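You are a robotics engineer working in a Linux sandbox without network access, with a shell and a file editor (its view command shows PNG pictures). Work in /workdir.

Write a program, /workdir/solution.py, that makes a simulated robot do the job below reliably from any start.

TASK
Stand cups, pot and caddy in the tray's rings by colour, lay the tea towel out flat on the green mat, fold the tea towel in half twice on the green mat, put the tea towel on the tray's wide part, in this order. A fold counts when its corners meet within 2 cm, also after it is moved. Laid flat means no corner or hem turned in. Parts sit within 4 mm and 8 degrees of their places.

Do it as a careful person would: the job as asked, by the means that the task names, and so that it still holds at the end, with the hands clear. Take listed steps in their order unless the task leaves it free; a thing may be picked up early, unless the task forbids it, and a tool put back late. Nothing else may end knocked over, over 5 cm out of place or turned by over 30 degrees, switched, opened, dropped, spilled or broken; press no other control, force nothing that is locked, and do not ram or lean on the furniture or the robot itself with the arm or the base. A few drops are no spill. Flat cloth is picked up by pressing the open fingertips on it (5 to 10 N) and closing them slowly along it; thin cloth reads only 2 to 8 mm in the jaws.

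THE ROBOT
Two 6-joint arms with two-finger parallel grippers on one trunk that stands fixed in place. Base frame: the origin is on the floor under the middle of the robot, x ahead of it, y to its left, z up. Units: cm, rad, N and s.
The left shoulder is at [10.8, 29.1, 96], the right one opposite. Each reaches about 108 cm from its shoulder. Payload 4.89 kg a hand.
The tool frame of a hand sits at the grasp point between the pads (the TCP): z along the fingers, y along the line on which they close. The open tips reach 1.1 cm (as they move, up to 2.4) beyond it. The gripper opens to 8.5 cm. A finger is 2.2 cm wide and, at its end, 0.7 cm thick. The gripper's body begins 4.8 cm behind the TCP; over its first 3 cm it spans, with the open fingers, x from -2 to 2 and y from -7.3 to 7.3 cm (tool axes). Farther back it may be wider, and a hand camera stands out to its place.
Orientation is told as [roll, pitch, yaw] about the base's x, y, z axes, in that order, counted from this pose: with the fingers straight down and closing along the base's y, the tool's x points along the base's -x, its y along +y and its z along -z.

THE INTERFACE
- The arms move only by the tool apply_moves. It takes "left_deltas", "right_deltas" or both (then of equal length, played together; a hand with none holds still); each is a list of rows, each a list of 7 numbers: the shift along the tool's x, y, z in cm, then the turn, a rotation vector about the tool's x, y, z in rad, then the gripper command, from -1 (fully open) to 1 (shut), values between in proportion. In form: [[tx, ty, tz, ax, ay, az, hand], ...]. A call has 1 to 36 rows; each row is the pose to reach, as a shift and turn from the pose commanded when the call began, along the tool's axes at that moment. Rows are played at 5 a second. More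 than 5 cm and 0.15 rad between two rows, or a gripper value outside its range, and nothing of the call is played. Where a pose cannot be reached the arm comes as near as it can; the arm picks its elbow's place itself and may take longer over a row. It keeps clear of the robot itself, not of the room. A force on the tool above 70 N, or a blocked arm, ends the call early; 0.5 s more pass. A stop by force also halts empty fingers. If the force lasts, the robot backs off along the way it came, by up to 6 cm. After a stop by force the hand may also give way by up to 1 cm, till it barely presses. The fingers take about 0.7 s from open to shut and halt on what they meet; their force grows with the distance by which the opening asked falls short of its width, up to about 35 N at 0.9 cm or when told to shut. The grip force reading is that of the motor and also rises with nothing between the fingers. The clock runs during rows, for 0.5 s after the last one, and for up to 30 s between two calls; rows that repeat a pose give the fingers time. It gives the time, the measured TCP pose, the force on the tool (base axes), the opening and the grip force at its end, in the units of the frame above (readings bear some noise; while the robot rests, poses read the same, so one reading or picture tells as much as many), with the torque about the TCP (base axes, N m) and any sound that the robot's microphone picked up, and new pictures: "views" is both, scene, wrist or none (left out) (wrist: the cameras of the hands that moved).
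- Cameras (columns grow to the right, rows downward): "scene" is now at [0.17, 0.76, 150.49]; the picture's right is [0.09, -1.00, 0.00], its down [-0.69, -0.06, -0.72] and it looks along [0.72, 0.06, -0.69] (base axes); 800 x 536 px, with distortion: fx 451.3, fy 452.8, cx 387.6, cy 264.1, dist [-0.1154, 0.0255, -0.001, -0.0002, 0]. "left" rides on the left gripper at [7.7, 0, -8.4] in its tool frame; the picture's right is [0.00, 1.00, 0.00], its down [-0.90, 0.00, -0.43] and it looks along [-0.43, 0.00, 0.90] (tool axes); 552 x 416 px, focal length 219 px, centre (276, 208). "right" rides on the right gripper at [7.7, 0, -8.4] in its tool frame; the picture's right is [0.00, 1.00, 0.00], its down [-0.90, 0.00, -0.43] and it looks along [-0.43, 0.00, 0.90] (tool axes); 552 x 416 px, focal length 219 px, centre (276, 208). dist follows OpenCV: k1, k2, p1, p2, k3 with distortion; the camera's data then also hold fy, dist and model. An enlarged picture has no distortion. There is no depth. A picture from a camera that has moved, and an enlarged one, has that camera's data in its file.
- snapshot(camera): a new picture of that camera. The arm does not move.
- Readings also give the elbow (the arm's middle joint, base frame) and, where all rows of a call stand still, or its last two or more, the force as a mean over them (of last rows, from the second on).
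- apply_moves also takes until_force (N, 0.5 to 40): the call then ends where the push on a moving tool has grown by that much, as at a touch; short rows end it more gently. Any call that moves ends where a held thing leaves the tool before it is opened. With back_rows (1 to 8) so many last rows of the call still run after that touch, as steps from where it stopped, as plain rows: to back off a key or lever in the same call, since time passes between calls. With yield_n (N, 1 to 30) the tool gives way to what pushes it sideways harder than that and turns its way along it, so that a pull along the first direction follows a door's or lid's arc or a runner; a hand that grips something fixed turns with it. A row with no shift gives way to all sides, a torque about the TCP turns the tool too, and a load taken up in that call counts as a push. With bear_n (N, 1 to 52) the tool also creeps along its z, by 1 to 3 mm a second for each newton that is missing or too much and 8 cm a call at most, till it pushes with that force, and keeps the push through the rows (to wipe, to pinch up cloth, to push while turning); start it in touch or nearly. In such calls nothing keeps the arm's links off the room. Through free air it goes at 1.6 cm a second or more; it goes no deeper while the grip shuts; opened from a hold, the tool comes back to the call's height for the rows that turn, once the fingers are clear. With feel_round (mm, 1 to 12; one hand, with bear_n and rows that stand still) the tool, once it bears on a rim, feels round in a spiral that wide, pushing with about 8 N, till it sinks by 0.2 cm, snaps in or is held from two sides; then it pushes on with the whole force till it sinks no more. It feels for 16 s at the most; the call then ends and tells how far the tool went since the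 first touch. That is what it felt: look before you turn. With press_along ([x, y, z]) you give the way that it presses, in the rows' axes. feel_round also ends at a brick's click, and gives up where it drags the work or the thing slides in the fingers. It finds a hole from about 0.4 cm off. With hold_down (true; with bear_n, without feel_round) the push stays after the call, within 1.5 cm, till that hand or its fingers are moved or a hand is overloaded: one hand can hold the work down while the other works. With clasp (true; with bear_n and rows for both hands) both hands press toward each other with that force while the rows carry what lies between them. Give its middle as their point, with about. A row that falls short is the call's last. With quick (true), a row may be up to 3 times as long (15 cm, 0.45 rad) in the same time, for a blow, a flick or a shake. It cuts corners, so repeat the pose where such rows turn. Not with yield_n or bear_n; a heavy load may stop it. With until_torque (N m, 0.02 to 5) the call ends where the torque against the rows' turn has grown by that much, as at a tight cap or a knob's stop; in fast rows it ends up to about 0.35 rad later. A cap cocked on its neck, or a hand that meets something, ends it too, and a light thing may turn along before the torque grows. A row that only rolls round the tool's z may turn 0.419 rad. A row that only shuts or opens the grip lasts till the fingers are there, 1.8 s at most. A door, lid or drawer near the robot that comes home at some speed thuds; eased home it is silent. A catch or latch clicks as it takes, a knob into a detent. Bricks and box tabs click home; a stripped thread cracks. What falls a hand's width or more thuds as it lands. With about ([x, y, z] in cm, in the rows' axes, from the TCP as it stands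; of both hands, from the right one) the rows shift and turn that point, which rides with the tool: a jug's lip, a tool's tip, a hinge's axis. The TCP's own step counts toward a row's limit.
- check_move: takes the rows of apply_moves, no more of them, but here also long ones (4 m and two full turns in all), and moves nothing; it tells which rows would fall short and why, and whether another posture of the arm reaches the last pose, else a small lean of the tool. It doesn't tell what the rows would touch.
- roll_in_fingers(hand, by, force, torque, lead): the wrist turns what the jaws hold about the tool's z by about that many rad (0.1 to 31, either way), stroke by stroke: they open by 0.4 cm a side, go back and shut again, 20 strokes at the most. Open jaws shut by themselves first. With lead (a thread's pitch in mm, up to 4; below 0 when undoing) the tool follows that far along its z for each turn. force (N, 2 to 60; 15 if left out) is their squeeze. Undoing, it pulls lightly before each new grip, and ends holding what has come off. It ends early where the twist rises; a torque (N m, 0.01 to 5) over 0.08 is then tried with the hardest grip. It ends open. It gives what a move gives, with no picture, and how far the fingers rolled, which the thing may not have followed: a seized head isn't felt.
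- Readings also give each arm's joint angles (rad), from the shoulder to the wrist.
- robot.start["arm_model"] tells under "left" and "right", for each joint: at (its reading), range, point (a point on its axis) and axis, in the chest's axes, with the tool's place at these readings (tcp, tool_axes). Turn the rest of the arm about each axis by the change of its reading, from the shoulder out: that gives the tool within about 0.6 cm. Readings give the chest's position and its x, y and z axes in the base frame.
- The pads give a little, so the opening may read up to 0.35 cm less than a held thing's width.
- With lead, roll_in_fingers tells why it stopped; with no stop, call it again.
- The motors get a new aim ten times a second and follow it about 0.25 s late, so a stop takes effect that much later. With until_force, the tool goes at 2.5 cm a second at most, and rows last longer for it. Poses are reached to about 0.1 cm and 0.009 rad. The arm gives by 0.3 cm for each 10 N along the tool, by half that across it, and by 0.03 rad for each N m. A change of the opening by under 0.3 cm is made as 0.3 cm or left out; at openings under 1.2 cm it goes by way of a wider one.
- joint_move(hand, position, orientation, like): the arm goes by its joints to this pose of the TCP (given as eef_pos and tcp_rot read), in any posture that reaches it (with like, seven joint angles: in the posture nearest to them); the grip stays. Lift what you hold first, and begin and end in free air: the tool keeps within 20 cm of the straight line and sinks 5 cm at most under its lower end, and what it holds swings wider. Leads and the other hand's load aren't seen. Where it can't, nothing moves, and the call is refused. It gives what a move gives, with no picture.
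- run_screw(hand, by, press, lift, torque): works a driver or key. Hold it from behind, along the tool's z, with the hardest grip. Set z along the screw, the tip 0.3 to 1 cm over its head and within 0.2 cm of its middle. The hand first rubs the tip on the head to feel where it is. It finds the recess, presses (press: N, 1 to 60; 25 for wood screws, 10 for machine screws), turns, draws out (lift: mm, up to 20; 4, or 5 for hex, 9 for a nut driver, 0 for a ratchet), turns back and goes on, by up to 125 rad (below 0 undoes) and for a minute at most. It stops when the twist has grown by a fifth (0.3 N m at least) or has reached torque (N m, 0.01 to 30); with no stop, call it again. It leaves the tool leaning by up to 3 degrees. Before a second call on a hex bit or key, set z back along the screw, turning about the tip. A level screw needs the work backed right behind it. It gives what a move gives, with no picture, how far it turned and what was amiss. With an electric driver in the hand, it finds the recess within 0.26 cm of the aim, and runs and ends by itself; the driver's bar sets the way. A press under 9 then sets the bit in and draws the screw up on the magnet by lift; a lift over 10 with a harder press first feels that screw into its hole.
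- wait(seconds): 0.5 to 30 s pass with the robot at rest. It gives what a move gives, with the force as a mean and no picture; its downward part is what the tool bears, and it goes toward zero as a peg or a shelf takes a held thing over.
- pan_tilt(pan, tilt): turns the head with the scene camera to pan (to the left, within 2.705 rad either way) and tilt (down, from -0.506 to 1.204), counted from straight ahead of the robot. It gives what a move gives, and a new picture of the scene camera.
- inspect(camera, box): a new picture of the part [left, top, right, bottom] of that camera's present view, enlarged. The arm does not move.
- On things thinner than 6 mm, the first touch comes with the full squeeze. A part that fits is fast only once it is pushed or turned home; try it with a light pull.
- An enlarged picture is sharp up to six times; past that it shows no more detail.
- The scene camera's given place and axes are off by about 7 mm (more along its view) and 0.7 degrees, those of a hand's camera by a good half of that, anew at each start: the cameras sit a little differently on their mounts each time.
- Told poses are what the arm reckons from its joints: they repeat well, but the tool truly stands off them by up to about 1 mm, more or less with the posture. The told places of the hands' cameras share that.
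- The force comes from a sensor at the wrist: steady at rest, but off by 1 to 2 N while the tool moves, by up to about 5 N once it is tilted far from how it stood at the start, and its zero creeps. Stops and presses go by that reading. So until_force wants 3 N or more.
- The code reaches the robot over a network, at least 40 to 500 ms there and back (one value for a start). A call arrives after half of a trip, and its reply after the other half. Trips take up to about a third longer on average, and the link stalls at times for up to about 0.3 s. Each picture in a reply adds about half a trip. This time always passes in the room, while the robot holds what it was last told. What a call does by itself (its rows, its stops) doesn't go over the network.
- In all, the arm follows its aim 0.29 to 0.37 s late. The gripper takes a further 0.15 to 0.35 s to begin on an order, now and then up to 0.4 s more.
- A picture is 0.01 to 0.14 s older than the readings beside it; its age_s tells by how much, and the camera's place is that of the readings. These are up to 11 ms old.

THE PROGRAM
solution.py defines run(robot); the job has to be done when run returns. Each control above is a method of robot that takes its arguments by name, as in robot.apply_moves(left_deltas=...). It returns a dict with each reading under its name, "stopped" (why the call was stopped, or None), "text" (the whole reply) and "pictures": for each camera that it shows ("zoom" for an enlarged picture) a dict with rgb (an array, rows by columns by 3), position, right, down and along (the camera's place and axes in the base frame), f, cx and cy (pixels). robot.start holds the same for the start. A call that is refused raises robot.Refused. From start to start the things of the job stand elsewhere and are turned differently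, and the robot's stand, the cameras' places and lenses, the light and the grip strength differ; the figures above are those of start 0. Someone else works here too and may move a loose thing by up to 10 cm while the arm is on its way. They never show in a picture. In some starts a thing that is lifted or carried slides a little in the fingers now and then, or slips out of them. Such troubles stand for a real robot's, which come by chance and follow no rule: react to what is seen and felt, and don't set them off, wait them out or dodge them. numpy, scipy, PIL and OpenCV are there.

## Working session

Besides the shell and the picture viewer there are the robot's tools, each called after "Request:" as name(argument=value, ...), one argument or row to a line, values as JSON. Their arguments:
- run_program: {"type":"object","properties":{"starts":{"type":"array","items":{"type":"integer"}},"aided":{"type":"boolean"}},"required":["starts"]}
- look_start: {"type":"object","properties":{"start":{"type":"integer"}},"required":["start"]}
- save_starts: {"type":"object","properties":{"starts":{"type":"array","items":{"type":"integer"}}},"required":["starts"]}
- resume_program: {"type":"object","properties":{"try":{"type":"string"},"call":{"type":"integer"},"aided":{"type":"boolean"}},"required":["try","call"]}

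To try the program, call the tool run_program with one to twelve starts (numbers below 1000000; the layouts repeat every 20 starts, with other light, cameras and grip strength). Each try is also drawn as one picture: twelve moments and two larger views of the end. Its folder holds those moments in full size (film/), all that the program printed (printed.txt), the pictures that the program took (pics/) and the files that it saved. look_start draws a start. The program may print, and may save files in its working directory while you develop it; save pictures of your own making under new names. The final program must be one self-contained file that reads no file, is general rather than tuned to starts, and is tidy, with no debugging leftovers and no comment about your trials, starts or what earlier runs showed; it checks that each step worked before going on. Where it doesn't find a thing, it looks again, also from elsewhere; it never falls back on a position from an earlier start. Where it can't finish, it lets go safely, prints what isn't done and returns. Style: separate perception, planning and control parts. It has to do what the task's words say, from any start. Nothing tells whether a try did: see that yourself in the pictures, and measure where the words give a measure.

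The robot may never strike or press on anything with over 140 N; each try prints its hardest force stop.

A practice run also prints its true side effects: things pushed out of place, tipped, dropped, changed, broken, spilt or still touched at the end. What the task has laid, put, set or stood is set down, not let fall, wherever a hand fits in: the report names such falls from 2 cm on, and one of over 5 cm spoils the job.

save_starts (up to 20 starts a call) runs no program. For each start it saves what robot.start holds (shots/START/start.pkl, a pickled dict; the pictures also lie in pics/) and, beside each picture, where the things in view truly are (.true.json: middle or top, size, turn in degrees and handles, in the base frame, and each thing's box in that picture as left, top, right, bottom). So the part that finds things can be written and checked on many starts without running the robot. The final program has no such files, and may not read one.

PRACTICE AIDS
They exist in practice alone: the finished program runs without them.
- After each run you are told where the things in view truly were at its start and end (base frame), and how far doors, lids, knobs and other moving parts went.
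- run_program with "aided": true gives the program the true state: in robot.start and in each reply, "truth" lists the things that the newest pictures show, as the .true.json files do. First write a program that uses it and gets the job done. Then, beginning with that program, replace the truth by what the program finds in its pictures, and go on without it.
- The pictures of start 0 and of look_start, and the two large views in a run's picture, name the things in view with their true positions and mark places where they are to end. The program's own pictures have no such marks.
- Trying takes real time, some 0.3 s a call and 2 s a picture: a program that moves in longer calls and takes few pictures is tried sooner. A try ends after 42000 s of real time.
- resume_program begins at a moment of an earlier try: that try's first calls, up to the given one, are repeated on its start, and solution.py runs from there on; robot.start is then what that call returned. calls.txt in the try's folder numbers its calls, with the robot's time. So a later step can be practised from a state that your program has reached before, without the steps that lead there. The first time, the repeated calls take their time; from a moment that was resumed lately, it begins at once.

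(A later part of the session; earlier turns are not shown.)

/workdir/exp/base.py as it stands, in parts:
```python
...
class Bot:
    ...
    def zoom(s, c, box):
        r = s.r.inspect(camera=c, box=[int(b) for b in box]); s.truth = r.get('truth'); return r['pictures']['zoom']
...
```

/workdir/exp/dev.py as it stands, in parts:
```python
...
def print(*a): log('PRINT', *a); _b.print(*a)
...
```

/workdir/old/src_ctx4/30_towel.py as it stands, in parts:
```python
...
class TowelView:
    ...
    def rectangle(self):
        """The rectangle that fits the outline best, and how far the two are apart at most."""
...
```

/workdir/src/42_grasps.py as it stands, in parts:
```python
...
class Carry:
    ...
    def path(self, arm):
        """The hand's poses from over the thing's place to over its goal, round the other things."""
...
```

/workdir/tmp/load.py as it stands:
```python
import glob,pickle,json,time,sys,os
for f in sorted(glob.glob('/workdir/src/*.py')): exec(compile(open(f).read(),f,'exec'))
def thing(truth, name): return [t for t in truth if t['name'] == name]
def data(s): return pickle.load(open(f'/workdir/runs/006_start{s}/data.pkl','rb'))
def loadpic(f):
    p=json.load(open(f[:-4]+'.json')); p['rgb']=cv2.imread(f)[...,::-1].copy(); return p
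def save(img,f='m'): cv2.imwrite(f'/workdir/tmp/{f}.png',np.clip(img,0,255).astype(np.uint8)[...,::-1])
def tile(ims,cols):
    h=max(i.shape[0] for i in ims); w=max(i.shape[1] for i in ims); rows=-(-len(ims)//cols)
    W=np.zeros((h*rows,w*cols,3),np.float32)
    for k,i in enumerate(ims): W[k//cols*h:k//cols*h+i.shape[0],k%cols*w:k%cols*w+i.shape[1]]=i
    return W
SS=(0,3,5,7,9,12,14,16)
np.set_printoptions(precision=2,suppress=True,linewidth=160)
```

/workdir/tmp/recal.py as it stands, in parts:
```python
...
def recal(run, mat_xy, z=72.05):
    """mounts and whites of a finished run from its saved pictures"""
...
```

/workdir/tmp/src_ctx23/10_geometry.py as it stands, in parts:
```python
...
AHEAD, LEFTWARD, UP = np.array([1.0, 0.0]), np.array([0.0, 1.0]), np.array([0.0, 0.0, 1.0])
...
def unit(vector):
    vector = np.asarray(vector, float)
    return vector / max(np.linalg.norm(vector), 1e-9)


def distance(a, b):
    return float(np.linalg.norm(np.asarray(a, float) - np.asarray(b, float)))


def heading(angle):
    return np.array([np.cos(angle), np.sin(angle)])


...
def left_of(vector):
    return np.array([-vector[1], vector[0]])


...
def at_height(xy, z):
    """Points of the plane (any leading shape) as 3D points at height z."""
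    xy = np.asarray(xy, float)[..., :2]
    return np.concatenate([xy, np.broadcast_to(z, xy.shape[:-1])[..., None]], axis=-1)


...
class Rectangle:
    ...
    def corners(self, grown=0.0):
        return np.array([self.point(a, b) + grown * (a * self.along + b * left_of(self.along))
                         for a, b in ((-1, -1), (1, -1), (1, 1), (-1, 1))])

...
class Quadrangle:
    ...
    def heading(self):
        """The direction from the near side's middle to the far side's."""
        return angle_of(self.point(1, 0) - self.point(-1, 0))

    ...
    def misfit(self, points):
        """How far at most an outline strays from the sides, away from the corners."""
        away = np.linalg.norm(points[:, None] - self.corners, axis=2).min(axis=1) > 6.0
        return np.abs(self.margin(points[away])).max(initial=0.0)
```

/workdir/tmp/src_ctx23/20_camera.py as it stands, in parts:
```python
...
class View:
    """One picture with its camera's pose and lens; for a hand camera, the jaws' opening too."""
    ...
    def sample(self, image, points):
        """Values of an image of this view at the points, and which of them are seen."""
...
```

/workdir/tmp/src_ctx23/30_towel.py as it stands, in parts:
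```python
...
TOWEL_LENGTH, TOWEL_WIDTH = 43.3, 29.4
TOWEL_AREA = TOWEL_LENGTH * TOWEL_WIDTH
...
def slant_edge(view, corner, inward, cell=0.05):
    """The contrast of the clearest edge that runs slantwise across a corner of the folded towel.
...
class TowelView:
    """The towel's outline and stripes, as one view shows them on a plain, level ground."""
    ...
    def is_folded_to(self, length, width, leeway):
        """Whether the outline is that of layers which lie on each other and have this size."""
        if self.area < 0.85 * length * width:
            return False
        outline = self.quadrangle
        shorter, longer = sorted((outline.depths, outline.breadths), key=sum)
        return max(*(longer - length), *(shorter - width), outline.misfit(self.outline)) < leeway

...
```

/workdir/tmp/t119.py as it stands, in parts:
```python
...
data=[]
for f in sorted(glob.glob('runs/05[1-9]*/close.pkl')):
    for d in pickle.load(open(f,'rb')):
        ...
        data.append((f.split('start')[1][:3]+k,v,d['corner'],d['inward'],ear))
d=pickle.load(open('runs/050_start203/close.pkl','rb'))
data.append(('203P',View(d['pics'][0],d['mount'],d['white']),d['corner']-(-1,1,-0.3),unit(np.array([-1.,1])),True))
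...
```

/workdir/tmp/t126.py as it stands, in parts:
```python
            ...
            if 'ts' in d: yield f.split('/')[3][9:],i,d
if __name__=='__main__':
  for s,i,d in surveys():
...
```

View /workdir/tmp/m.png

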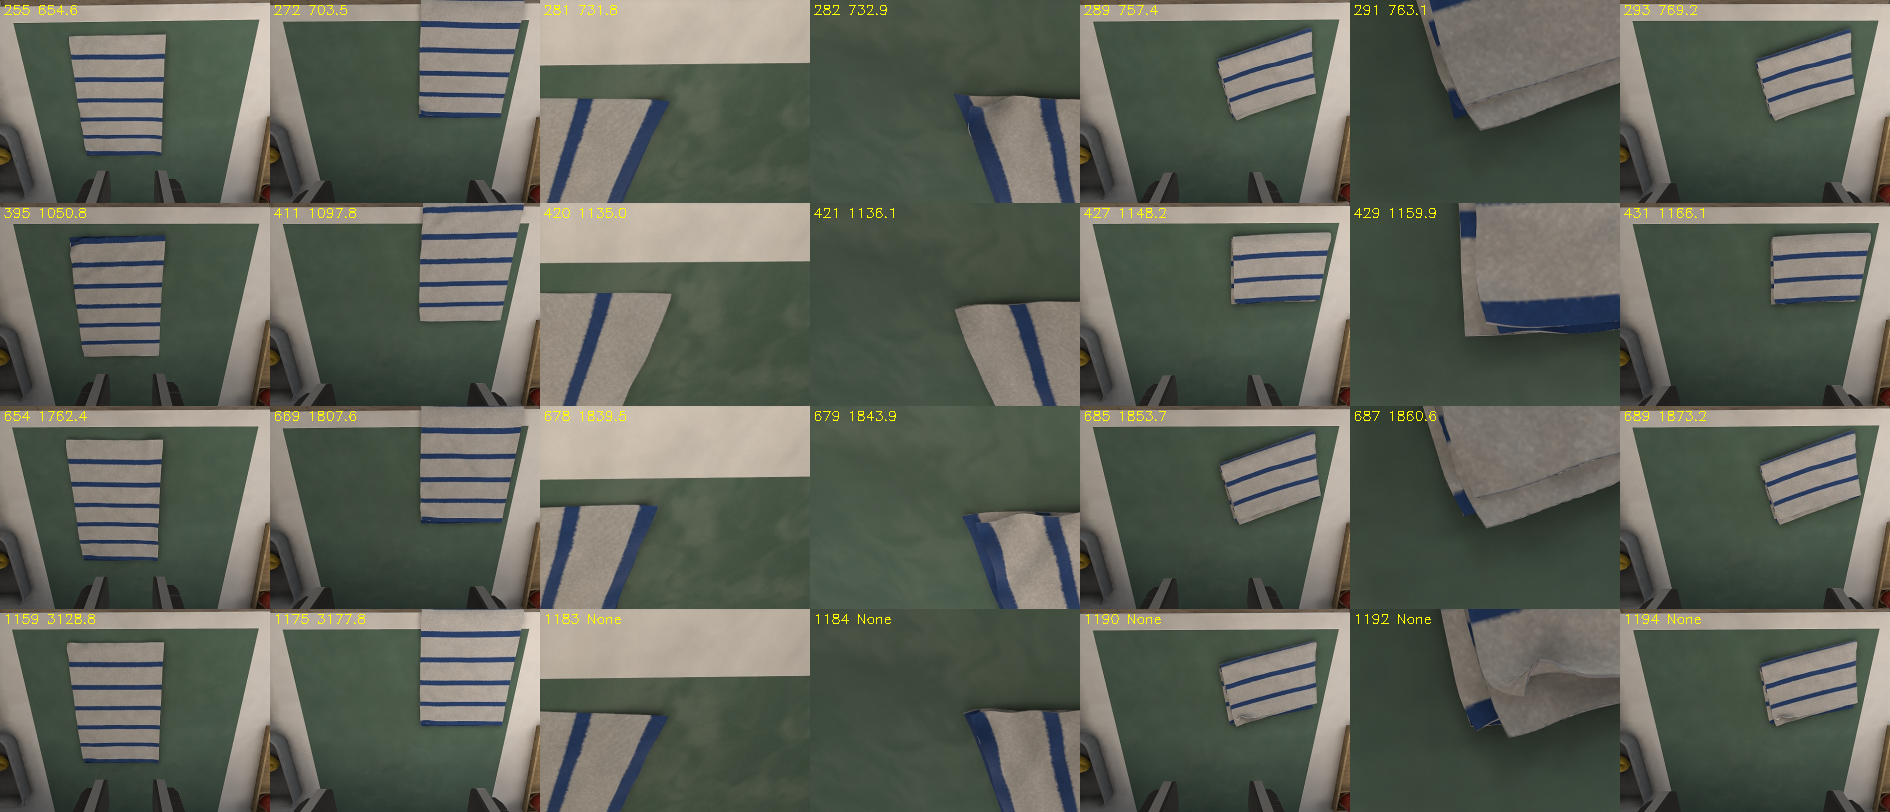

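```bash
cd /workdir; cat tmp/recal.py; cat src/46_tracks.py; sed -n 1,200p src/10_geometry.py | grep -n "class Quadrangle" -A75
```

```text
exec(open('/workdir/tmp/load.py').read())
def recal(run, mat_xy, z=72.05):
    """mounts and whites of a finished run from its saved pictures"""
    f=f'/workdir/tmp/recal_{run}.pkl'
    if os.path.exists(f): return pickle.load(open(f,'rb'))
    fs=sorted(glob.glob(f'/workdir/runs/{run}/pics/*.png')); P={'right':[x for x in fs if 'right' in x][2:6],'left':[x for x in fs if 'left' in x][1:5],'scene':[x for x in fs if 'zoom' in x][:1]}
    mat=Rectangle(np.array(mat_xy,float),LEFTWARD,54,52); out={}
    for cam,names in P.items():
        shots=[loadpic(x) for x in names]; opening=FULLY_OPEN if cam in HANDS else None
        white=colour_cast([View(s,opening=opening) for s in shots],mat,z)
        mount,mat,misfit=calibrate_mount(shots,white,opening,mat,z); out[cam]=(mount,white)
    pickle.dump(out,open(f,'wb')); return out
def rview(run,cal,name,opening=8.5):
    cam='scene' if 'zoom' in name or 'scene' in name else name.split('_')[1]
    return View(loadpic(f'/workdir/runs/{run}/pics/{name}.png'),*cal[cam],opening if cam in HANDS else None)
def dd(t): return f"{t.kind.name} {np.round(t.middle,2)} tilt {math.degrees(t.tilt):.0f} sc {t.score:.2f}"


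# ======================================================================================
# Planning: the paths that lay, fold and drag the towel
# ======================================================================================

@dataclass
class Hold:
    """Two pinches that are carried as one. A bearing is that from the right one to the left."""
    pinches: dict

    def __post_init__(self):
        left, right = (self.pinches[hand].spot for hand in HANDS)
        self.middle, self.bearing = (left + right) / 2, angle_of(left - right)
        self.span = distance(left, right)

    def paths(self, stations):
        """Each hand's poses at stations of middle, z, bearing and, if given, lean."""
        return {hand: [pinch.at(middle + SIDE[hand] * self.span / 2 * heading(bearing), z,
                                wrap(bearing - self.bearing), *lean)
                       for middle, z, bearing, *lean in stations]
                for hand, pinch in self.pinches.items()}

    def lifting(self, middle, bearing, table_z, height):
        """Stations that lift the cloth clear and then bring it over another place."""
        return [(self.middle + gone * (middle - self.middle), table_z + risen * height,
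                 self.bearing + gone * wrap(bearing - self.bearing))
                for gone, risen in ((0.0, 0.3), (0.1, 0.8), (0.5, 1.0), (1.0, 1.0))]


def laying_track(hang, travel, last_height, glide=9.0):
    """(Distance gone, height) of a hand that lays hanging cloth out behind itself.

    The tail starts well clear and glides onto the table at a shallow angle, so that it isn't
    turned under. At the end the cloth is dragged a little, which smooths it.
    """
    return [(0.0, hang + 2.8), (glide, hang - 0.3 * glide + 1.1),
            (min(0.85 * hang + 0.67 * glide, travel - 4.0), 0.2 * hang + 1.0),
            (travel - 2.0, last_height + 1.0), (travel, last_height)]


@dataclass
class FaceGrip:
    """A hand with its pads along a hem, beyond which the cloth lies ahead in a frame (x, y, angle).

    It keeps to a lane of that y, points by `swing` to the left and has its camera on one `side`.
    A station is the x and the height over the table of the lower fingertip, the fingers' pitch
    down from level, and the opening.
    """
    table_z: float
    lane: float
    swing: float
    side: int
    frame: np.ndarray = (0.0, 0.0, 0.0)

    def pose(self, x, height, pitch, opening):
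        level = Pose(np.zeros(3), self.swing - self.side * math.pi / 2,
                     math.pi / 2 * heading(self.swing))
        axes = turn((0.0, pitch, 0.0)) @ level.axes
        tip = (x, self.lane, self.table_z + height)
        return Pose.from_axes(tip - axes @ (0.0, -self.side * opening / 2, tip_reach(opening)),
                              axes, level.yaw).taken_along(self.frame)


def grip_paths(grips, stations):
    """Each hand's poses at stations, whose x may be one for each hand."""
    return {hand: [grip.pose(np.broadcast_to(x, len(grips))[index], *rest)
                   for x, *rest in stations] for index, (hand, grip) in enumerate(grips.items())}


def plan_hem_grips(middle_y, span, table_z):
    """Grips of both hands on a near hem. The hands point a little toward each other, which keeps
    the elbows apart, and to the side on which the hem lies, which spares the wrists."""
    return {hand: FaceGrip(table_z, middle_y + side * span / 2,
                           np.clip(middle_y / 42 - 0.22 * side, -0.22, 0.22), side)
            for hand, side in SIDE.items()}


def steepest_pitch(arms, grips, x, height, most):
    """How far, up to most, the hands can be pitched with their shut fingertips at a place."""
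    for pitch in np.arange(most, math.pi / 2, -0.03):
        paths = grip_paths(grips, [(x, height, pitch, 0.0)])
        if all(arms[hand].reaches(paths[hand][0], 0.8) for hand in grips):
            return pitch
    return math.pi / 2


def hem_approach(edge_x, overhang, under, pitch):
    """Stations that bring the open jaws round the table's edge, the lower fingers passing beneath
    a hem that hangs there and that far under the table; that then lift the hem on those fingers;
    and that shut on it. Any slack left in it would be pinched into a pleat."""
    low = -overhang - 0.55 - (under + 0.3) * math.tan(pitch)
    around = [(-8.0, 13.0, 1.3), (-8.0, 5.0, 1.3), (-6.5, -2.0, 1.0), (-1.5, low + 0.4, pitch + 0.04)]
    lifting = [(under, low, pitch), (under, low + 1.0, pitch), (-0.2, -3.5, pitch + 0.02),
               (-1.8, -1.5, pitch + 0.06)]
    around, lifting = ([(edge_x + x, *rest, FULLY_OPEN) for x, *rest in part]
                       for part in (around, lifting))
    shut = (edge_x - 1.4, 1.0, 0.65, 0.0)
    return around, lifting, [*np.linspace(lifting[-1], shut, 11)[1:], shut, shut, shut]


def hem_release(x, pitch, far_x):
    """Stations that open the jaws while the hands come upright; and that then wipe the held flap
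    down with the near fingers, up to far_x."""
    shares_and_openings = [(0.0, 1.3)] * 3 + [(0.1, 1.8), (0.25, 2.4), (0.45, 3.0), (0.65, 3.6),
                                              (0.85, 4.2), (1.0, 4.5), (1.0, 4.5)]
    opening = [(x, 2.0, pitch + share * (math.pi / 2 - pitch), width)
               for share, width in shares_and_openings]
    return opening, [(far_x - back, height, math.pi / 2, 4.5)
                     for back, height in ((1.8, 1.5), (0.5, 1.0), (0.5, 0.4))]
137:class Quadrangle:
138-    """Four corners: near right, far right, far left, near left."""
139-    corners: np.ndarray
140-
141-    @classmethod
142-    def fitting(cls, points):
143-        """The quadrangle whose sides pass closest to the points of an outline."""
144-        rough = Rectangle.around(points).corners()
145-        rough = np.roll(rough, -np.argmin(rough.sum(axis=1)), axis=0)
146-        fit = optimize.least_squares(lambda values: cls(values.reshape(4, 2)).margin(points),
147-                                     rough.ravel(), loss="soft_l1", f_scale=0.2)
148-        return cls(fit.x.reshape(4, 2))
149-
150-    @property
151-    def sides(self):
152-        return list(zip(self.corners, np.roll(self.corners, -1, axis=0)))
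153-
154-    @property
155-    def depths(self):
156-        """The lengths of the right and of the left side."""
157-        return np.array([distance(*side) for side in self.sides[0::2]])
158-
159-    @property
160-    def breadths(self):
161-        """The lengths of the far and of the near side."""
162-        return np.array([distance(*side) for side in self.sides[1::2]])
163-
164-    @property
165-    def diagonals(self):
166-        """Both diagonals, the shorter one first, each as its left end and its right end."""
167-        return sorted((self.corners[[2, 0]], self.corners[[3, 1]]), key=lambda ends: distance(*ends))
168-
169-    @property
170-    def heading(self):
171-        """The direction from the near side's middle to the far side's."""
172-        return angle_of(self.point(1, 0) - self.point(-1, 0))
173-
174-    @property
175-    def bearing(self):
176-        """The direction from the right side's middle to the left side's."""
177-        return angle_of(self.point(0, 1) - self.point(0, -1))
178-
179-    @property
180-    def skew(self):
181-        return distance(*self.diagonals[1]) - distance(*self.diagonals[0])
182-
183-    def point(self, ahead, aside):
184-        """The point at these shares (-1 to 1) of the way from the middle to the far and left side."""
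185-        return np.array([(1 + a * ahead) * (1 + b * aside) / 4
186-                         for a, b in ((-1, -1), (1, -1), (1, 1), (-1, 1))]) @ self.corners
187-
188-    def margin(self, points):
189-        """How far inside the outline each point lies; negative outside."""
190-        return np.min([(points - a) @ left_of(unit(b - a)) for a, b in self.sides], axis=0)
191-
192-    def misfit(self, points):
193-        """How far at most an outline strays from the sides, away from the corners."""
194-        away = np.linalg.norm(points[:, None] - self.corners, axis=2).min(axis=1) > 6.0
195-        return np.abs(self.margin(points[away])).max(initial=0.0)
```

```bash
cd /workdir; cat src/74_towel.py src/75_flat.py; cat src/62_cloth.py
```

```text
# ======================================================================================
# The job: bringing the towel onto the mat and spreading it
# ======================================================================================

def flat_middle(table):
    """Where the spread towel's middle is meant to be: on the mat's near part, in easy reach."""
    return np.array([table.near_x + 4.0 + TOWEL_WIDTH / 2, table.mat.centre[1]])


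def look_at_mat(rig, table):
    """The towel as the right hand's camera sees it from above the mat; once it is spread, the head
    checks its corners too."""
    def seen_by(camera):
        view = rig.look(camera, at_height(frame.corners(), table.z))
        return TowelView(view, table.mat, table.z, is_green)

    middle = flat_middle(table) + 1.5 * AHEAD
    rig.move({"left": [Pose([table.near_x + 5.0, table.left_y + 22.0, table.z + 24.0], -0.6)],
              "right": [rig.arms["right"].viewpoint(at_height(middle, table.z), 52.0)]})
    frame = Rectangle(middle + 2.0 * AHEAD, LEFTWARD, table.mat.length + 4, 48.0)
    towel = seen_by("right")
    if towel.is_spread():
        towel.compare_corners(seen_by("scene"))
    return towel


def draw_out(rig, table, hand, pinch):
    """Lifts the pinched towel till it hangs freely and draws it out across the mat."""
    other = HANDS[1 - HANDS.index(hand)]
    hang = math.hypot(TOWEL_LENGTH, TOWEL_WIDTH) - 3.0
    travel = hang + (7.0 if hand == "left" else 0.0)  # the table is free only on the tray's side
    last = np.array([table.near_x + 7.0, table.mat.centre[1] - SIDE[hand] * 20.5])
    turned = turn_between(pinch.ridge, TRAIL[hand])
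    rig.rise([other], table.z + 20, BRISK)
    rig.park([other])
    carry_cloth(rig, {hand: [
        pinch.at(pinch.spot, table.z + 12), pinch.at(pinch.spot, table.z + hang + 1, turned / 2),
        *(pinch.at(last + (travel - gone) * TRAIL[hand], table.z + height, turned)
          for gone, height in laying_track(hang - 1.0, travel, 1.6))]}, 4.0)
    release_cloth(rig, [hand], table.clear_z)


def find_stripes(rig, table):
    """The hand on whose side the towel lies, and its stripes as that hand sees them from close by.

    The hands look first where the head sees stripes, then over both ends of the table.
    """
    rig.park(HANDS)
    view = rig.look("scene")
    seen = {hand: stripe_spots(view, *table.clear_of_wall(*side), table.z + 2.0)
            for hand, side in zip(HANDS, (table.tray_side, table.other_side))}
    hand = "right" if len(seen["right"]) > 2 * len(seen["left"]) + 10 else "left"
    guesses = [(hand, seen[hand].mean(axis=0))] if len(seen[hand]) > 3 else []
    guesses += [("left", table.mat.centre + (-10.0, 45.0)), ("right", table.mat.centre - (10.0, 25.0))]
    for hand, middle in guesses:
        for standoff in (46.0, 30.0):
            rig.go(hand, rig.arms[hand].viewpoint(at_height(middle, table.z), standoff, 0.0, -0.2))
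            spots = stripe_spots(rig.look(hand), *table.clear_of_wall(middle - 30, middle + 30),
                                 table.z + 1.0, 0.25)
            if len(spots) < 40:
                break
            middle = spots[SIDE[hand] * (spots[:, 1] - np.median(spots[:, 1])) >= 0].mean(axis=0)
        else:
            return hand, spots
        rig.park([hand])
    raise Trouble("the towel was not found")


def fetch_towel(rig, table, tea_set, misses):
    """Brings the towel onto the mat from wherever it lies."""
    hand, spots = find_stripes(rig, table)
    pinch = plan_fetch(rig.arms, hand, spots, tea_set.obstacles_for(None), misses)
    if pinch is None:
        raise Trouble("the fingers cannot get at the towel")
    misses.places.append(pinch.spot)
    take_cloth(rig, {hand: pinch}, table.clear_z)
    draw_out(rig, table, hand, pinch)


def spread_out(rig, table, pinches, way):
    """Lifts the towel with both hands, pulls it taut and lays it out.

    Returns the way it went, or None if it turned out to be held by its diagonal. Then it is laid
    toward the robot, with its tips drawn in so that they stay on the mat.
    """
    take_cloth(rig, pinches, table.clear_z)
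    hold, hang, travel, middle = Hold(pinches), TOWEL_WIDTH - 3.4, 38.0, flat_middle(table)
    hold.span -= 1.5
    carry_cloth(rig, hold.paths(hold.lifting(middle, math.pi / 2, table.z, hang + 2.8)), 4.0)
    hold.span = pull_taut(rig, math.hypot(TOWEL_LENGTH, TOWEL_WIDTH), 0.3) - 0.5
    by_diagonal = hold.span > TOWEL_LENGTH
    way = -AHEAD if by_diagonal else way
    stations = [(middle + (gone - travel + 16.0) * way, table.z + height, math.pi / 2)
                for gone, height in laying_track(hang, travel, 2.0, 16.0)]
    carry_cloth(rig, hold.paths(stations[:1]), STEADY)
    carry_cloth(rig, hold.paths(stations[1:]), STEADY)
    if by_diagonal:
        hold.span = TOWEL_LENGTH - 1.0
        carry_cloth(rig, hold.paths(stations[-1:]), GENTLE)
    release_cloth(rig, HANDS, table.clear_z)
    return None if by_diagonal else way


def open_further(rig, table, towel, misses, ways):
    """Takes the towel on the mat by two tips if two are far enough apart, else by one.

    Returns the way in which both hands laid it out by a hem, if they did. `ways` lists that for
    the lifts so far; what has been tried several times over makes way for something else.
    """
    repeated = [way for way in ways[-2:] if way is not None]
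    pinches, way = plan_spread(rig.arms, towel, table.z, misses, sum(repeated, np.zeros(2)) / 3)
    if pinches and (towel.is_open or len(ways) % 6):
        misses.places += [pinch.spot for pinch in pinches.values()]
        return spread_out(rig, table, pinches, way)
    lift = plan_lift(rig.arms, towel, table.z, misses)
    if lift is None:
        raise Trouble("no tip of the towel is within reach")
    hand, pinch = lift
    misses.places.append(pinch.spot)
    take_cloth(rig, {hand: pinch}, table.clear_z)
    draw_out(rig, table, hand, pinch)
    return None


def free_hands(rig, table):
    """After a mishap: lets go of the towel, laying it down first if a hand has it in the air."""
    aloft = [hand for hand in HANDS if holds_cloth(rig, hand) and rig.tip(hand)[2] > table.z + 4][:1]
    release_cloth(rig, [hand for hand in HANDS if hand not in aloft and (
        holds_cloth(rig, hand) or rig.tip(hand)[2] < table.z + 6)], table.clear_z)
    for hand in aloft:
        over_table = np.maximum(rig.tip(hand)[:2], (table.near_x + 8.0, -math.inf))
        pinch = Pinch(rig.arms[hand], over_table, TRAIL[hand], 0.0, rig.pose(hand))
        try:
            draw_out(rig, table, hand, pinch)
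        except Trouble:
            release_cloth(rig, [hand], table.clear_z)


# ======================================================================================
# The job: laying the towel flat. Each step takes a look at it and returns a new one.
# ======================================================================================

def lies_spread(towel, table, hem_leeway=1.0):
    """Whether the towel shows its full size and lies across the mat, within easy reach."""
    return (towel.is_spread(hem_leeway) and abs(towel.quadrangle.bearing - math.pi / 2) < 0.35
            and towel.quadrangle.point(0, 0)[0] < flat_middle(table)[0] + 6.0)


def lies_flat(towel, table, corner_leeway=CORNER_LEEWAY):
    return lies_spread(towel, table) and towel.corner_lack <= corner_leeway


def slide_into_place(rig, table, towel, way):
    goal = flat_middle(table) + TOWEL_WIDTH / 2 * way
    slide_cloth(rig, plan_slide(rig.arms, towel, way, goal[0], table.z), PINCH_OPENING, table.clear_z)
    return look_at_mat(rig, table)


def roll_out_hems(rig, table, towel, first_way):
    """Slides a nearly open towel to and fro until no long hem is turned under."""
    for way, least_share in ((first_way, 0.7), (-first_way, 0.87), (first_way, 0.87)):
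        if lies_spread(towel, table) or towel.area < least_share * TOWEL_AREA:
            break
        towel = slide_into_place(rig, table, towel, way)
    return towel


def hang_over_edge(rig, table, towel, overhang, middle_y):
    strokes = plan_overhang(rig.arms, towel.quadrangle, table.edge_x, overhang, middle_y, table.z + 0.15)
    slide_cloth(rig, strokes, WIDE_OPENING, table.clear_z)
    return look_at_mat(rig, table)


def smooth_corners(rig, table, towel):
    """Lays down corners that stand up, which hardly shows from above, or that lie on top."""
    if not towel.is_spread():
        return towel
    for pair in ((3, 0), (2, 1)):
        corners = {hand: towel.corners[index] for hand, index in zip(HANDS, pair)}
        scoop_cloth(rig, {hand: plan_scoop(rig.arms[hand], corner,
                                           table.z + (0.1 if corner.is_turned_in else 0.4))
                          for hand, corner in corners.items()}, table.clear_z)
    return look_at_mat(rig, table)


def crimp_corners(rig, table, towel):
    """Pinches corners that keep springing up along their fold, which bends them the other way."""
    if not towel.is_spread():
        return towel
    for hand, corner in zip(("right", "right", "left", "left"), towel.corners):
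        if corner.is_turned_in:
            stroke = plan_scoop(rig.arms[hand], corner, table.z + 0.1, astride=True)
            scoop_cloth(rig, {hand: stroke}, table.clear_z, crimp=True)
    return look_at_mat(rig, table)


def strip_near_hem(rig, table, towel):
    """Lets the near hem hang over the table's edge and draws it back over it, which turns it and
    its corners out."""
    if towel.is_spread() and not any(towel.corners[index].is_turned_in for index in (0, 3)):
        return towel
    overhang = np.clip(2 * towel.hem_lack + 1.7, OVERHANG, 8.5)
    towel = hang_over_edge(rig, table, towel, overhang, table.mat.centre[1])
    return slide_into_place(rig, table, towel, AHEAD)


def bring_far_hem_near(rig, table, towel):
    """Turns the towel round on the mat if its far hem or a far corner is turned in."""
    if towel.is_spread() and not any(towel.corners[index].is_turned_in for index in (1, 2)):
        return towel
    for goal in (flat_middle(table) + 4.5 * AHEAD, flat_middle(table)):
        if towel.is_open:
            strokes = plan_quarter_turn(rig.arms, towel.quadrangle, goal, table.z)
            slide_cloth(rig, strokes, PINCH_OPENING, table.clear_z)
            towel = look_at_mat(rig, table)
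    return roll_out_hems(rig, table, towel, -AHEAD)


def square_up(rig, table, towel):
    for _ in range(4):
        if lies_spread(towel, table) and towel.quadrangle.skew > 0.6:
            strokes = plan_squaring(rig.arms, towel.quadrangle, table.z)
            slide_cloth(rig, strokes, PINCH_OPENING, table.clear_z, 0.25)
            towel = look_at_mat(rig, table)
    return towel


def make_neat(rig, table, towel, corner_leeway):
    """Turns a nearly spread towel's hems and corners out, squares it and smooths it."""
    for cure in (strip_near_hem, smooth_corners, bring_far_hem_near, strip_near_hem, smooth_corners,
                 crimp_corners, strip_near_hem, smooth_corners):
        if lies_spread(towel, table, 4.0) and not lies_flat(towel, table):
            towel = cure(rig, table, towel)
    for step in (square_up, smooth_corners):
        if lies_flat(towel, table, corner_leeway):
            towel = step(rig, table, towel)
    return towel


def lay_flat(rig, table, tea_set, deadline):
    """Works on the towel until a fresh look shows it flat and square; returns its outline.

    After long efforts, a corner that no cure keeps from curling up a little is put up with.
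    """
    misses, ways, just_laid, setbacks, begun = Misses(), [None], True, 0, rig.time
    while rig.time < deadline and setbacks < 20:
        corner_leeway = CORNER_LEEWAY if rig.time < begun + 900 else 2 * CORNER_LEEWAY
        try:
            towel = look_at_mat(rig, table)
            if just_laid:
                just_laid = False
                if ways[-1] is not None:
                    towel = roll_out_hems(rig, table, towel, -ways[-1])
                towel = make_neat(rig, table, towel, corner_leeway)
            if lies_flat(towel, table, corner_leeway):
                if not lies_flat(towel, table):
                    print("A corner of the towel keeps curling up.")
                return towel.quadrangle
            if towel.area < 120:
                fetch_towel(rig, table, tea_set, misses)
                ways = [None]
            else:
                ways.append(open_further(rig, table, towel, misses, ways))
            misses, just_laid = Misses(), True
        except Trouble as trouble:
            print(f"Looking again: {trouble}.")
            free_hands(rig, table)
            setbacks += 1
    raise Trouble("the towel could not be laid flat")


# ======================================================================================
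# Control: pinching, stretching, sliding and letting go of cloth
# ======================================================================================

PINCH_PRESS, SLIDE_PRESS = 8.0, 5.0


def set_fingertips_down(rig, poses, clear_z):
    """Brings the hands by way of a clear height to just above the poses; an idle one makes room."""
    rig.rise(HANDS, clear_z, BRISK)
    rig.park([hand for hand in HANDS if hand not in poses])
    rig.move({hand: [pose.raised_to(clear_z), pose.shifted(3.5 * UP)]
              for hand, pose in poses.items()})
    rig.move({hand: [pose.shifted(0.4 * UP)] for hand, pose in poses.items()}, GENTLE)


def holds_cloth(rig, hand):
    return rig.asked[hand] == 0.0 and 0.06 < rig.opening(hand) < 2.2


def check_hold(rig, hands):
    if not all(holds_cloth(rig, hand) for hand in hands):
        raise Trouble("the towel is not between the fingers")


def take_cloth(rig, pinches, clear_z):
    """Presses the open fingertips on the cloth, shuts them and checks that they hold it."""
    for hand, pinch in pinches.items():
        rig.preset([hand], pinch.opening)
    set_fingertips_down(rig, {hand: pinch.pose for hand, pinch in pinches.items()}, clear_z)
    rig.shut_on_ground(pinches, PINCH_PRESS)
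    check_hold(rig, pinches)


def carry_cloth(rig, paths, pace):
    rig.move(paths, pace)
    check_hold(rig, paths)


def pull_taut(rig, longest, pace):
    """Moves the hands apart along y until the cloth between them is taut; returns its span."""
    def span():
        return rig.tip("left")[1] - rig.tip("right")[1]

    shift = at_height(LEFTWARD * max(longest - span(), 0.0) / 2, 0.0)
    paths = {hand: [rig.pose(hand), rig.pose(hand).shifted(SIDE[hand] * shift)] for hand in HANDS}
    rig.play(path_rows(paths, pace), until_force=3.0)
    check_hold(rig, HANDS)
    return span()


def release_cloth(rig, hands, clear_z):
    """Opens the jaws if they are shut and draws the fingers back along themselves, then up."""
    rig.grip([hand for hand in hands if rig.asked[hand] < PARTED], PARTED)
    rig.move({hand: [pose.shifted(-5.0 * pose.axes[:, 2])]
              for hand in hands for pose in [rig.pose(hand)]}, 2.0)
    rig.rise(hands, clear_z, BRISK)


def slide_cloth(rig, strokes, opening, clear_z, pace=GENTLE):
    """Presses the open fingertips on the cloth and slides it along strokes."""
    rig.preset(strokes, opening)
    set_fingertips_down(rig, {hand: poses[0] for hand, poses in strokes.items()}, clear_z)
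    rows = path_rows(strokes, pace)
    for first in range(0, min(map(len, rows.values())), 32):
        above = {hand: (rig.pose(hand).position - rows[hand][first].position) * UP for hand in rows}
        rig.play({hand: [rig.pose(hand)] * 4 + [pose.shifted(above[hand]) for pose in poses[first:][:32]]
                  for hand, poses in rows.items()}, bear_n=SLIDE_PRESS)
    rig.rise(strokes, clear_z)


def slide_held_cloth(rig, paths, clear_z):
    """Slides cloth that the left hand holds, with the right fingertips pressed on its other end."""
    landing = paths["right"][0]
    rig.preset(["right"], WIDE_OPENING)
    rig.go("right", landing.raised_to(clear_z + 3.0), landing.shifted(3.5 * UP))
    rig.move({"left": paths["left"][:1], "right": [landing.shifted(0.4 * UP)]}, GENTLE)
    rig.play({"right": [rig.pose("right")] * 5}, bear_n=PINCH_PRESS)
    rows = path_rows(paths, 1.2)
    for first in range(0, len(rows["left"]), 24):
        easing = np.clip((rig.reply["right_ft_force"][2] - PINCH_PRESS) / 40, -0.2, 0.2)
        above = (rig.pose("right").position - rows["right"][max(first - 1, 0)].position + easing) * UP
        if not rig.play({"left": rows["left"][first:][:24],
                         "right": [pose.shifted(above) for pose in rows["right"][first:][:24]]}):
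            raise Trouble(rig.reply["stopped"])
        check_hold(rig, ["left"])
    rig.rise(["right"], clear_z + 3.0)
    rig.park(["right"])


def scoop_cloth(rig, strokes, clear_z, crimp=False):
    """Takes the open fingertips along strokes without pressing; to crimp, pinches at their end."""
    rig.preset(strokes, PINCH_OPENING)
    set_fingertips_down(rig, {hand: poses[0] for hand, poses in strokes.items()}, clear_z)
    rig.move(strokes, 0.4)
    if crimp:
        rig.shut_on_ground(strokes, PINCH_PRESS)
        release_cloth(rig, strokes, clear_z)
    rig.rise(strokes, clear_z)


def work_jaws(rig, grips, stations):
    """Plays one row for each station of face grips, with the opening that it tells."""
    rig.preset(grips, stations[-1][-1])
    rig.play(grip_paths(grips, stations), [opening for *_, opening in stations])


def take_hem(rig, grips, approach, clear_z):
    """Takes a hem that hangs over the table's edge by its faces; tells whether all hands have it."""
    around, lifting, shutting = approach
    rig.park([hand for hand in HANDS if hand not in grips])
    rig.preset(grips, FULLY_OPEN)
    rig.move(grip_paths(grips, around[:1]))
    rig.move(grip_paths(grips, around[1:]), STEADY)
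    rig.move(grip_paths(grips, lifting), 0.7)
    work_jaws(rig, grips, shutting)
    if all(holds_cloth(rig, hand) for hand in grips):
        return True
    release_cloth(rig, grips, clear_z)
    return False
```

```bash
cd /workdir; cat > tmp/t141.py <<'E'
exec(open('/workdir/tmp/recal.py').read())
run='056_start252'
cal=recal(run,(84,-15.2))
mat=Rectangle(np.array([84,-15.2]),LEFTWARD,54,52)
ims=[]
for a,b in ((289,291),(427,429),(685,687),(1190,1192)):
    v=View(loadpic(f'runs/{run}/pics/{a}_zoom.png'),*cal['right'],8.5)
    t=TowelView(v,mat,72.05,is_green); o=t.quadrangle
    corner=at_height(o.corners[1],72.05+0.8); inward=heading(o.bearing+math.pi/4)
    c=View(loadpic(f'runs/{run}/pics/{b}_zoom.png'),*cal['right'],8.5)
    print(a,o.corners.ravel(),o.depths,o.breadths,o.misfit(t.outline),t.is_folded_to(TOWEL_LENGTH/2,TOWEL_WIDTH/2,1.2),slant_edge(c,corner,inward))
    cell=0.02
    depths, runs = np.arange(-1.5, 4.6, cell)[:, None, None], np.arange(-3.0, 3.0, cell)[:, None]
    pts=at_height(corner[:2]+depths*inward+runs*left_of(inward),corner[2])
    im=(c.sample(c.rgb,pts)[0]*1.4).clip(0,255).astype(np.uint8).copy()
    cv2.rectangle(im,(50,110),(250,255),(255,255,0),1)
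    ims.append(im)
save(tile(ims,4))
E
python3 tmp/t141.py; sed -n '278,292p;418,430p' runs/056_start252/calls.txt
```

```text
289 [ 66.24 -15.18  80.23 -10.53  73.28   9.78  59.05   5.66] [14.74 14.82] [21.47 22.05] 0.385365692863616 True 0.1587078
427 [ 60.26 -11.46  75.1  -11.51  74.08  10.93  59.45  10.47] [14.84 14.63] [22.46 21.94] 0.2700882584681814 True 0.19029886
685 [ 65.53 -14.27  80.09 -10.03  72.3   10.79  59.04   6.4 ] [15.16 13.96] [22.23 21.67] 0.31400821551604335 True 0.23306131
1190 [ 64.79 -14.6   79.41 -11.79  74.04  10.34  60.3    7.1 ] [14.9  14.12] [22.77 22.16] 0.3679740640741488 True 0.26424065
278 723.7 s apply_moves
279 728.3 s apply_moves
280 729.9 s apply_moves
281 731.8 s apply_moves
282 732.9 s apply_moves
283 736.3 s apply_moves
284 736.7 s inspect
285 741.3 s apply_moves
286 742.9 s apply_moves
287 744.9 s apply_moves
288 753.4 s apply_moves
289 757.4 s apply_moves
290 760.2 s apply_moves
291 763.1 s apply_moves
292 767.6 s apply_moves
418 1127.7 s apply_moves
419 1130.6 s apply_moves
420 1135.0 s apply_moves
421 1136.1 s apply_moves
422 1137.7 s apply_moves
423 1139.6 s apply_moves
424 1140.6 s apply_moves
425 1144.3 s apply_moves
426 1144.5 s inspect
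427 1148.2 s apply_moves
428 1150.4 s apply_moves
429 1159.9 s apply_moves
430 1163.5 s apply_moves
```

View /workdir/tmp/m.png

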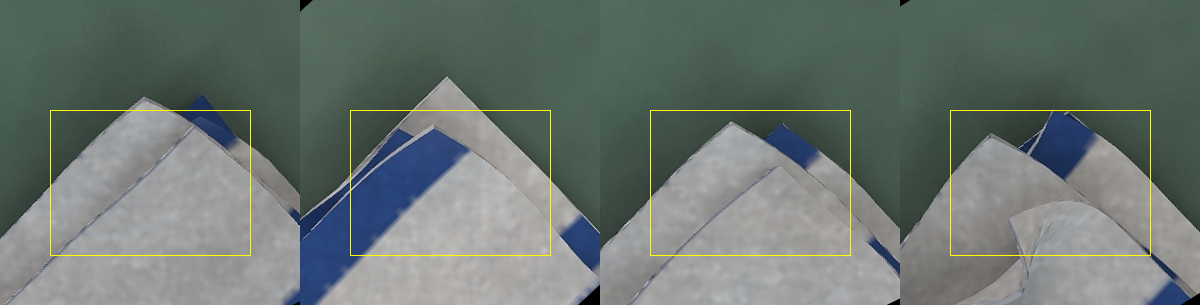

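```bash
cd /workdir; ls -d runs/05[1-6]* | tr '\n' ' '; cat > tmp/t142.py <<'E'
exec(open('/workdir/tmp/recal.py').read())
MAT={**{k:(79,-15.2) for k in (1,3,11,16,19)},**{k:(89,-15.2) for k in (0,4)},**{k:(84,-15.2) for k in (2,8,12,13)},**{k:(84,-20.2) for k in (5,6,7,14,18)},**{k:(84,-10.2) for k in (9,10)},**{k:(84,-25.2) for k in (15,17)}}
out=[]
for R in sorted(glob.glob('runs/05[26]_start*')):
    run=R[5:]; s=int(run.split('start')[1]); xy=MAT[s%20]
    fs=sorted(glob.glob(R+'/pics/*zoom.json'),key=lambda f:int(os.path.basename(f).split('_')[0]))
    J=[json.load(open(f)) for f in fs]
    idx=[i for i,j in enumerate(J) if i and 86<j['position'][2]<96 and j['position'][1]<15 and j['along'][2]<-0.9 and J[i-1]['position'][2]>115]
    try: cal=recal(run,xy)
    except Exception as e: print(run,'nocal',e); continue
    mat=Rectangle(np.array(xy,float),LEFTWARD,54,52)
    for i in idx:
        v=View(loadpic(fs[i-1][:-5]+'.png'),*cal['right'],8.5)
        t=TowelView(v,mat,72.05,is_green)
        if not 0.2*TOWEL_AREA<t.area<0.35*TOWEL_AREA: continue
        o=t.quadrangle
        corner=at_height(o.corners[1],72.05+0.8); inward=heading(o.bearing+math.pi/4)
        c=View(loadpic(fs[i][:-5]+'.png'),*cal['right'],8.5)
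        out.append((f'{s}:{os.path.basename(fs[i])[:-10]}',dict(c.__dict__),corner,inward))
        print(out[-1][0],round(float(slant_edge(c,corner,inward)),3),round(o.heading,2),flush=True)
pickle.dump(out,open('tmp/closeups.pkl','wb'))
E
time python3 tmp/t142.py
```

```text
runs/051_start220 runs/051_start221 runs/051_start222 runs/051_start223 runs/051_start224 runs/051_start225 runs/051_start226 runs/051_start227 runs/051_start228 runs/051_start229 runs/051_start230 runs/051_start231 runs/052_start232 runs/052_start233 runs/052_start234 runs/052_start235 runs/052_start236 runs/052_start237 runs/052_start238 runs/052_start239 runs/052_start240 runs/052_start241 runs/052_start242 runs/052_start243 runs/053_start234 runs/054_start114 runs/054_start134 runs/054_start14 runs/054_start234 runs/054_start237 runs/054_start238 runs/054_start34 runs/054_start54 runs/054_start60 runs/054_start74 runs/054_start77 runs/054_start94 runs/055_start100 runs/055_start104 runs/055_start105 runs/055_start106 runs/055_start109 runs/055_start112 runs/055_start113 runs/055_start115 runs/055_start14 runs/055_start154 runs/055_start237 runs/055_start74 runs/056_start244 runs/056_start245 runs/056_start246 runs/056_start247 runs/056_start248 runs/056_start249 runs/056_start250 runs/056_start251 runs/056_start252 runs/056_start253 runs/056_start254 runs/056_start255 232:228 0.053 -0.02
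233:271 0.238 -0.0
233:822 0.026 -0.03
235:318 0.152 0.03
235:516 0.048 0.02
236:260 0.042 0.0
237:286 0.058 -0.03
238:244 0.041 -0.0
239:250 0.084 0.03
240:232 0.04 0.08
241:243 0.064 0.12
242:231 0.047 0.07
243:308 0.068 0.34
244:283 0.092 -0.04
245:252 0.041 0.24
248:469 0.032 -0.0
249:347 0.547 0.0
249:607 0.091 -0.01
250:229 0.044 0.01
251:421 0.041 0.0
252:291 0.159 0.3
252:429 0.19 0.01
252:687 0.233 0.3
252:1192 0.264 0.21
253:217 0.067 -0.01
254:276 0.102 -0.02
255:232 0.071 -0.02
real	0m8.557s
user	0m7.:00s
sys	0m0.152s
```

```bash
cd /workdir; cat > tmp/t143.py <<'E'
exec(open('/workdir/tmp/load.py').read())
data=[]
for n,d,c,i in pickle.load(open('tmp/closeups.pkl','rb')):
    v=View.__new__(View); v.__dict__.update(d); data.append((n,v,c,i))
for f in sorted(glob.glob('runs/05[1-9]*/close.pkl')):
    for k,d in enumerate(pickle.load(open(f,'rb'))):
        v=View.__new__(View); v.__dict__.update(d['view']); c=np.array(d['truth'])
        if d['corner'][2]>72.65: data.append((f.split('start')[1][:3]+f'.{k} {max(distance(a,b) for a in c for b in c):.1f}',v,d['corner'],d['inward']))
d=pickle.load(open('runs/050_start203/close.pkl','rb'))
data.append(('203 ear',View(d['pics'][0],d['mount'],d['white']),d['corner']-(-1,1,-0.3),unit(np.array([-1.,1]))))
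def show(data,scores):
    ims=[]
    for (n,c,corner,inward),s in zip(data,scores):
        cell=0.03
        depths, runs = np.arange(-1.0, 4.2, cell)[:, None, None], np.arange(-3.0, 3.0, cell)[:, None]
        pts=at_height(corner[:2]+depths*inward+runs*left_of(inward),corner[2])
        im=c.sample(c.rgb,pts)[0]; im=(im*220/np.percentile(im,97)).clip(0,255).astype(np.uint8).copy()
        cv2.putText(im,f'{n} {s}',(3,14),0,0.45,(255,255,0),1); ims.append(im)
    save(tile(ims,8))
if __name__=='__main__':
    show(data,[f'{slant_edge(*d[1:]):.2f}' for d in data]); print(len(data))
E
python3 tmp/t143.py
```

```text
41
```

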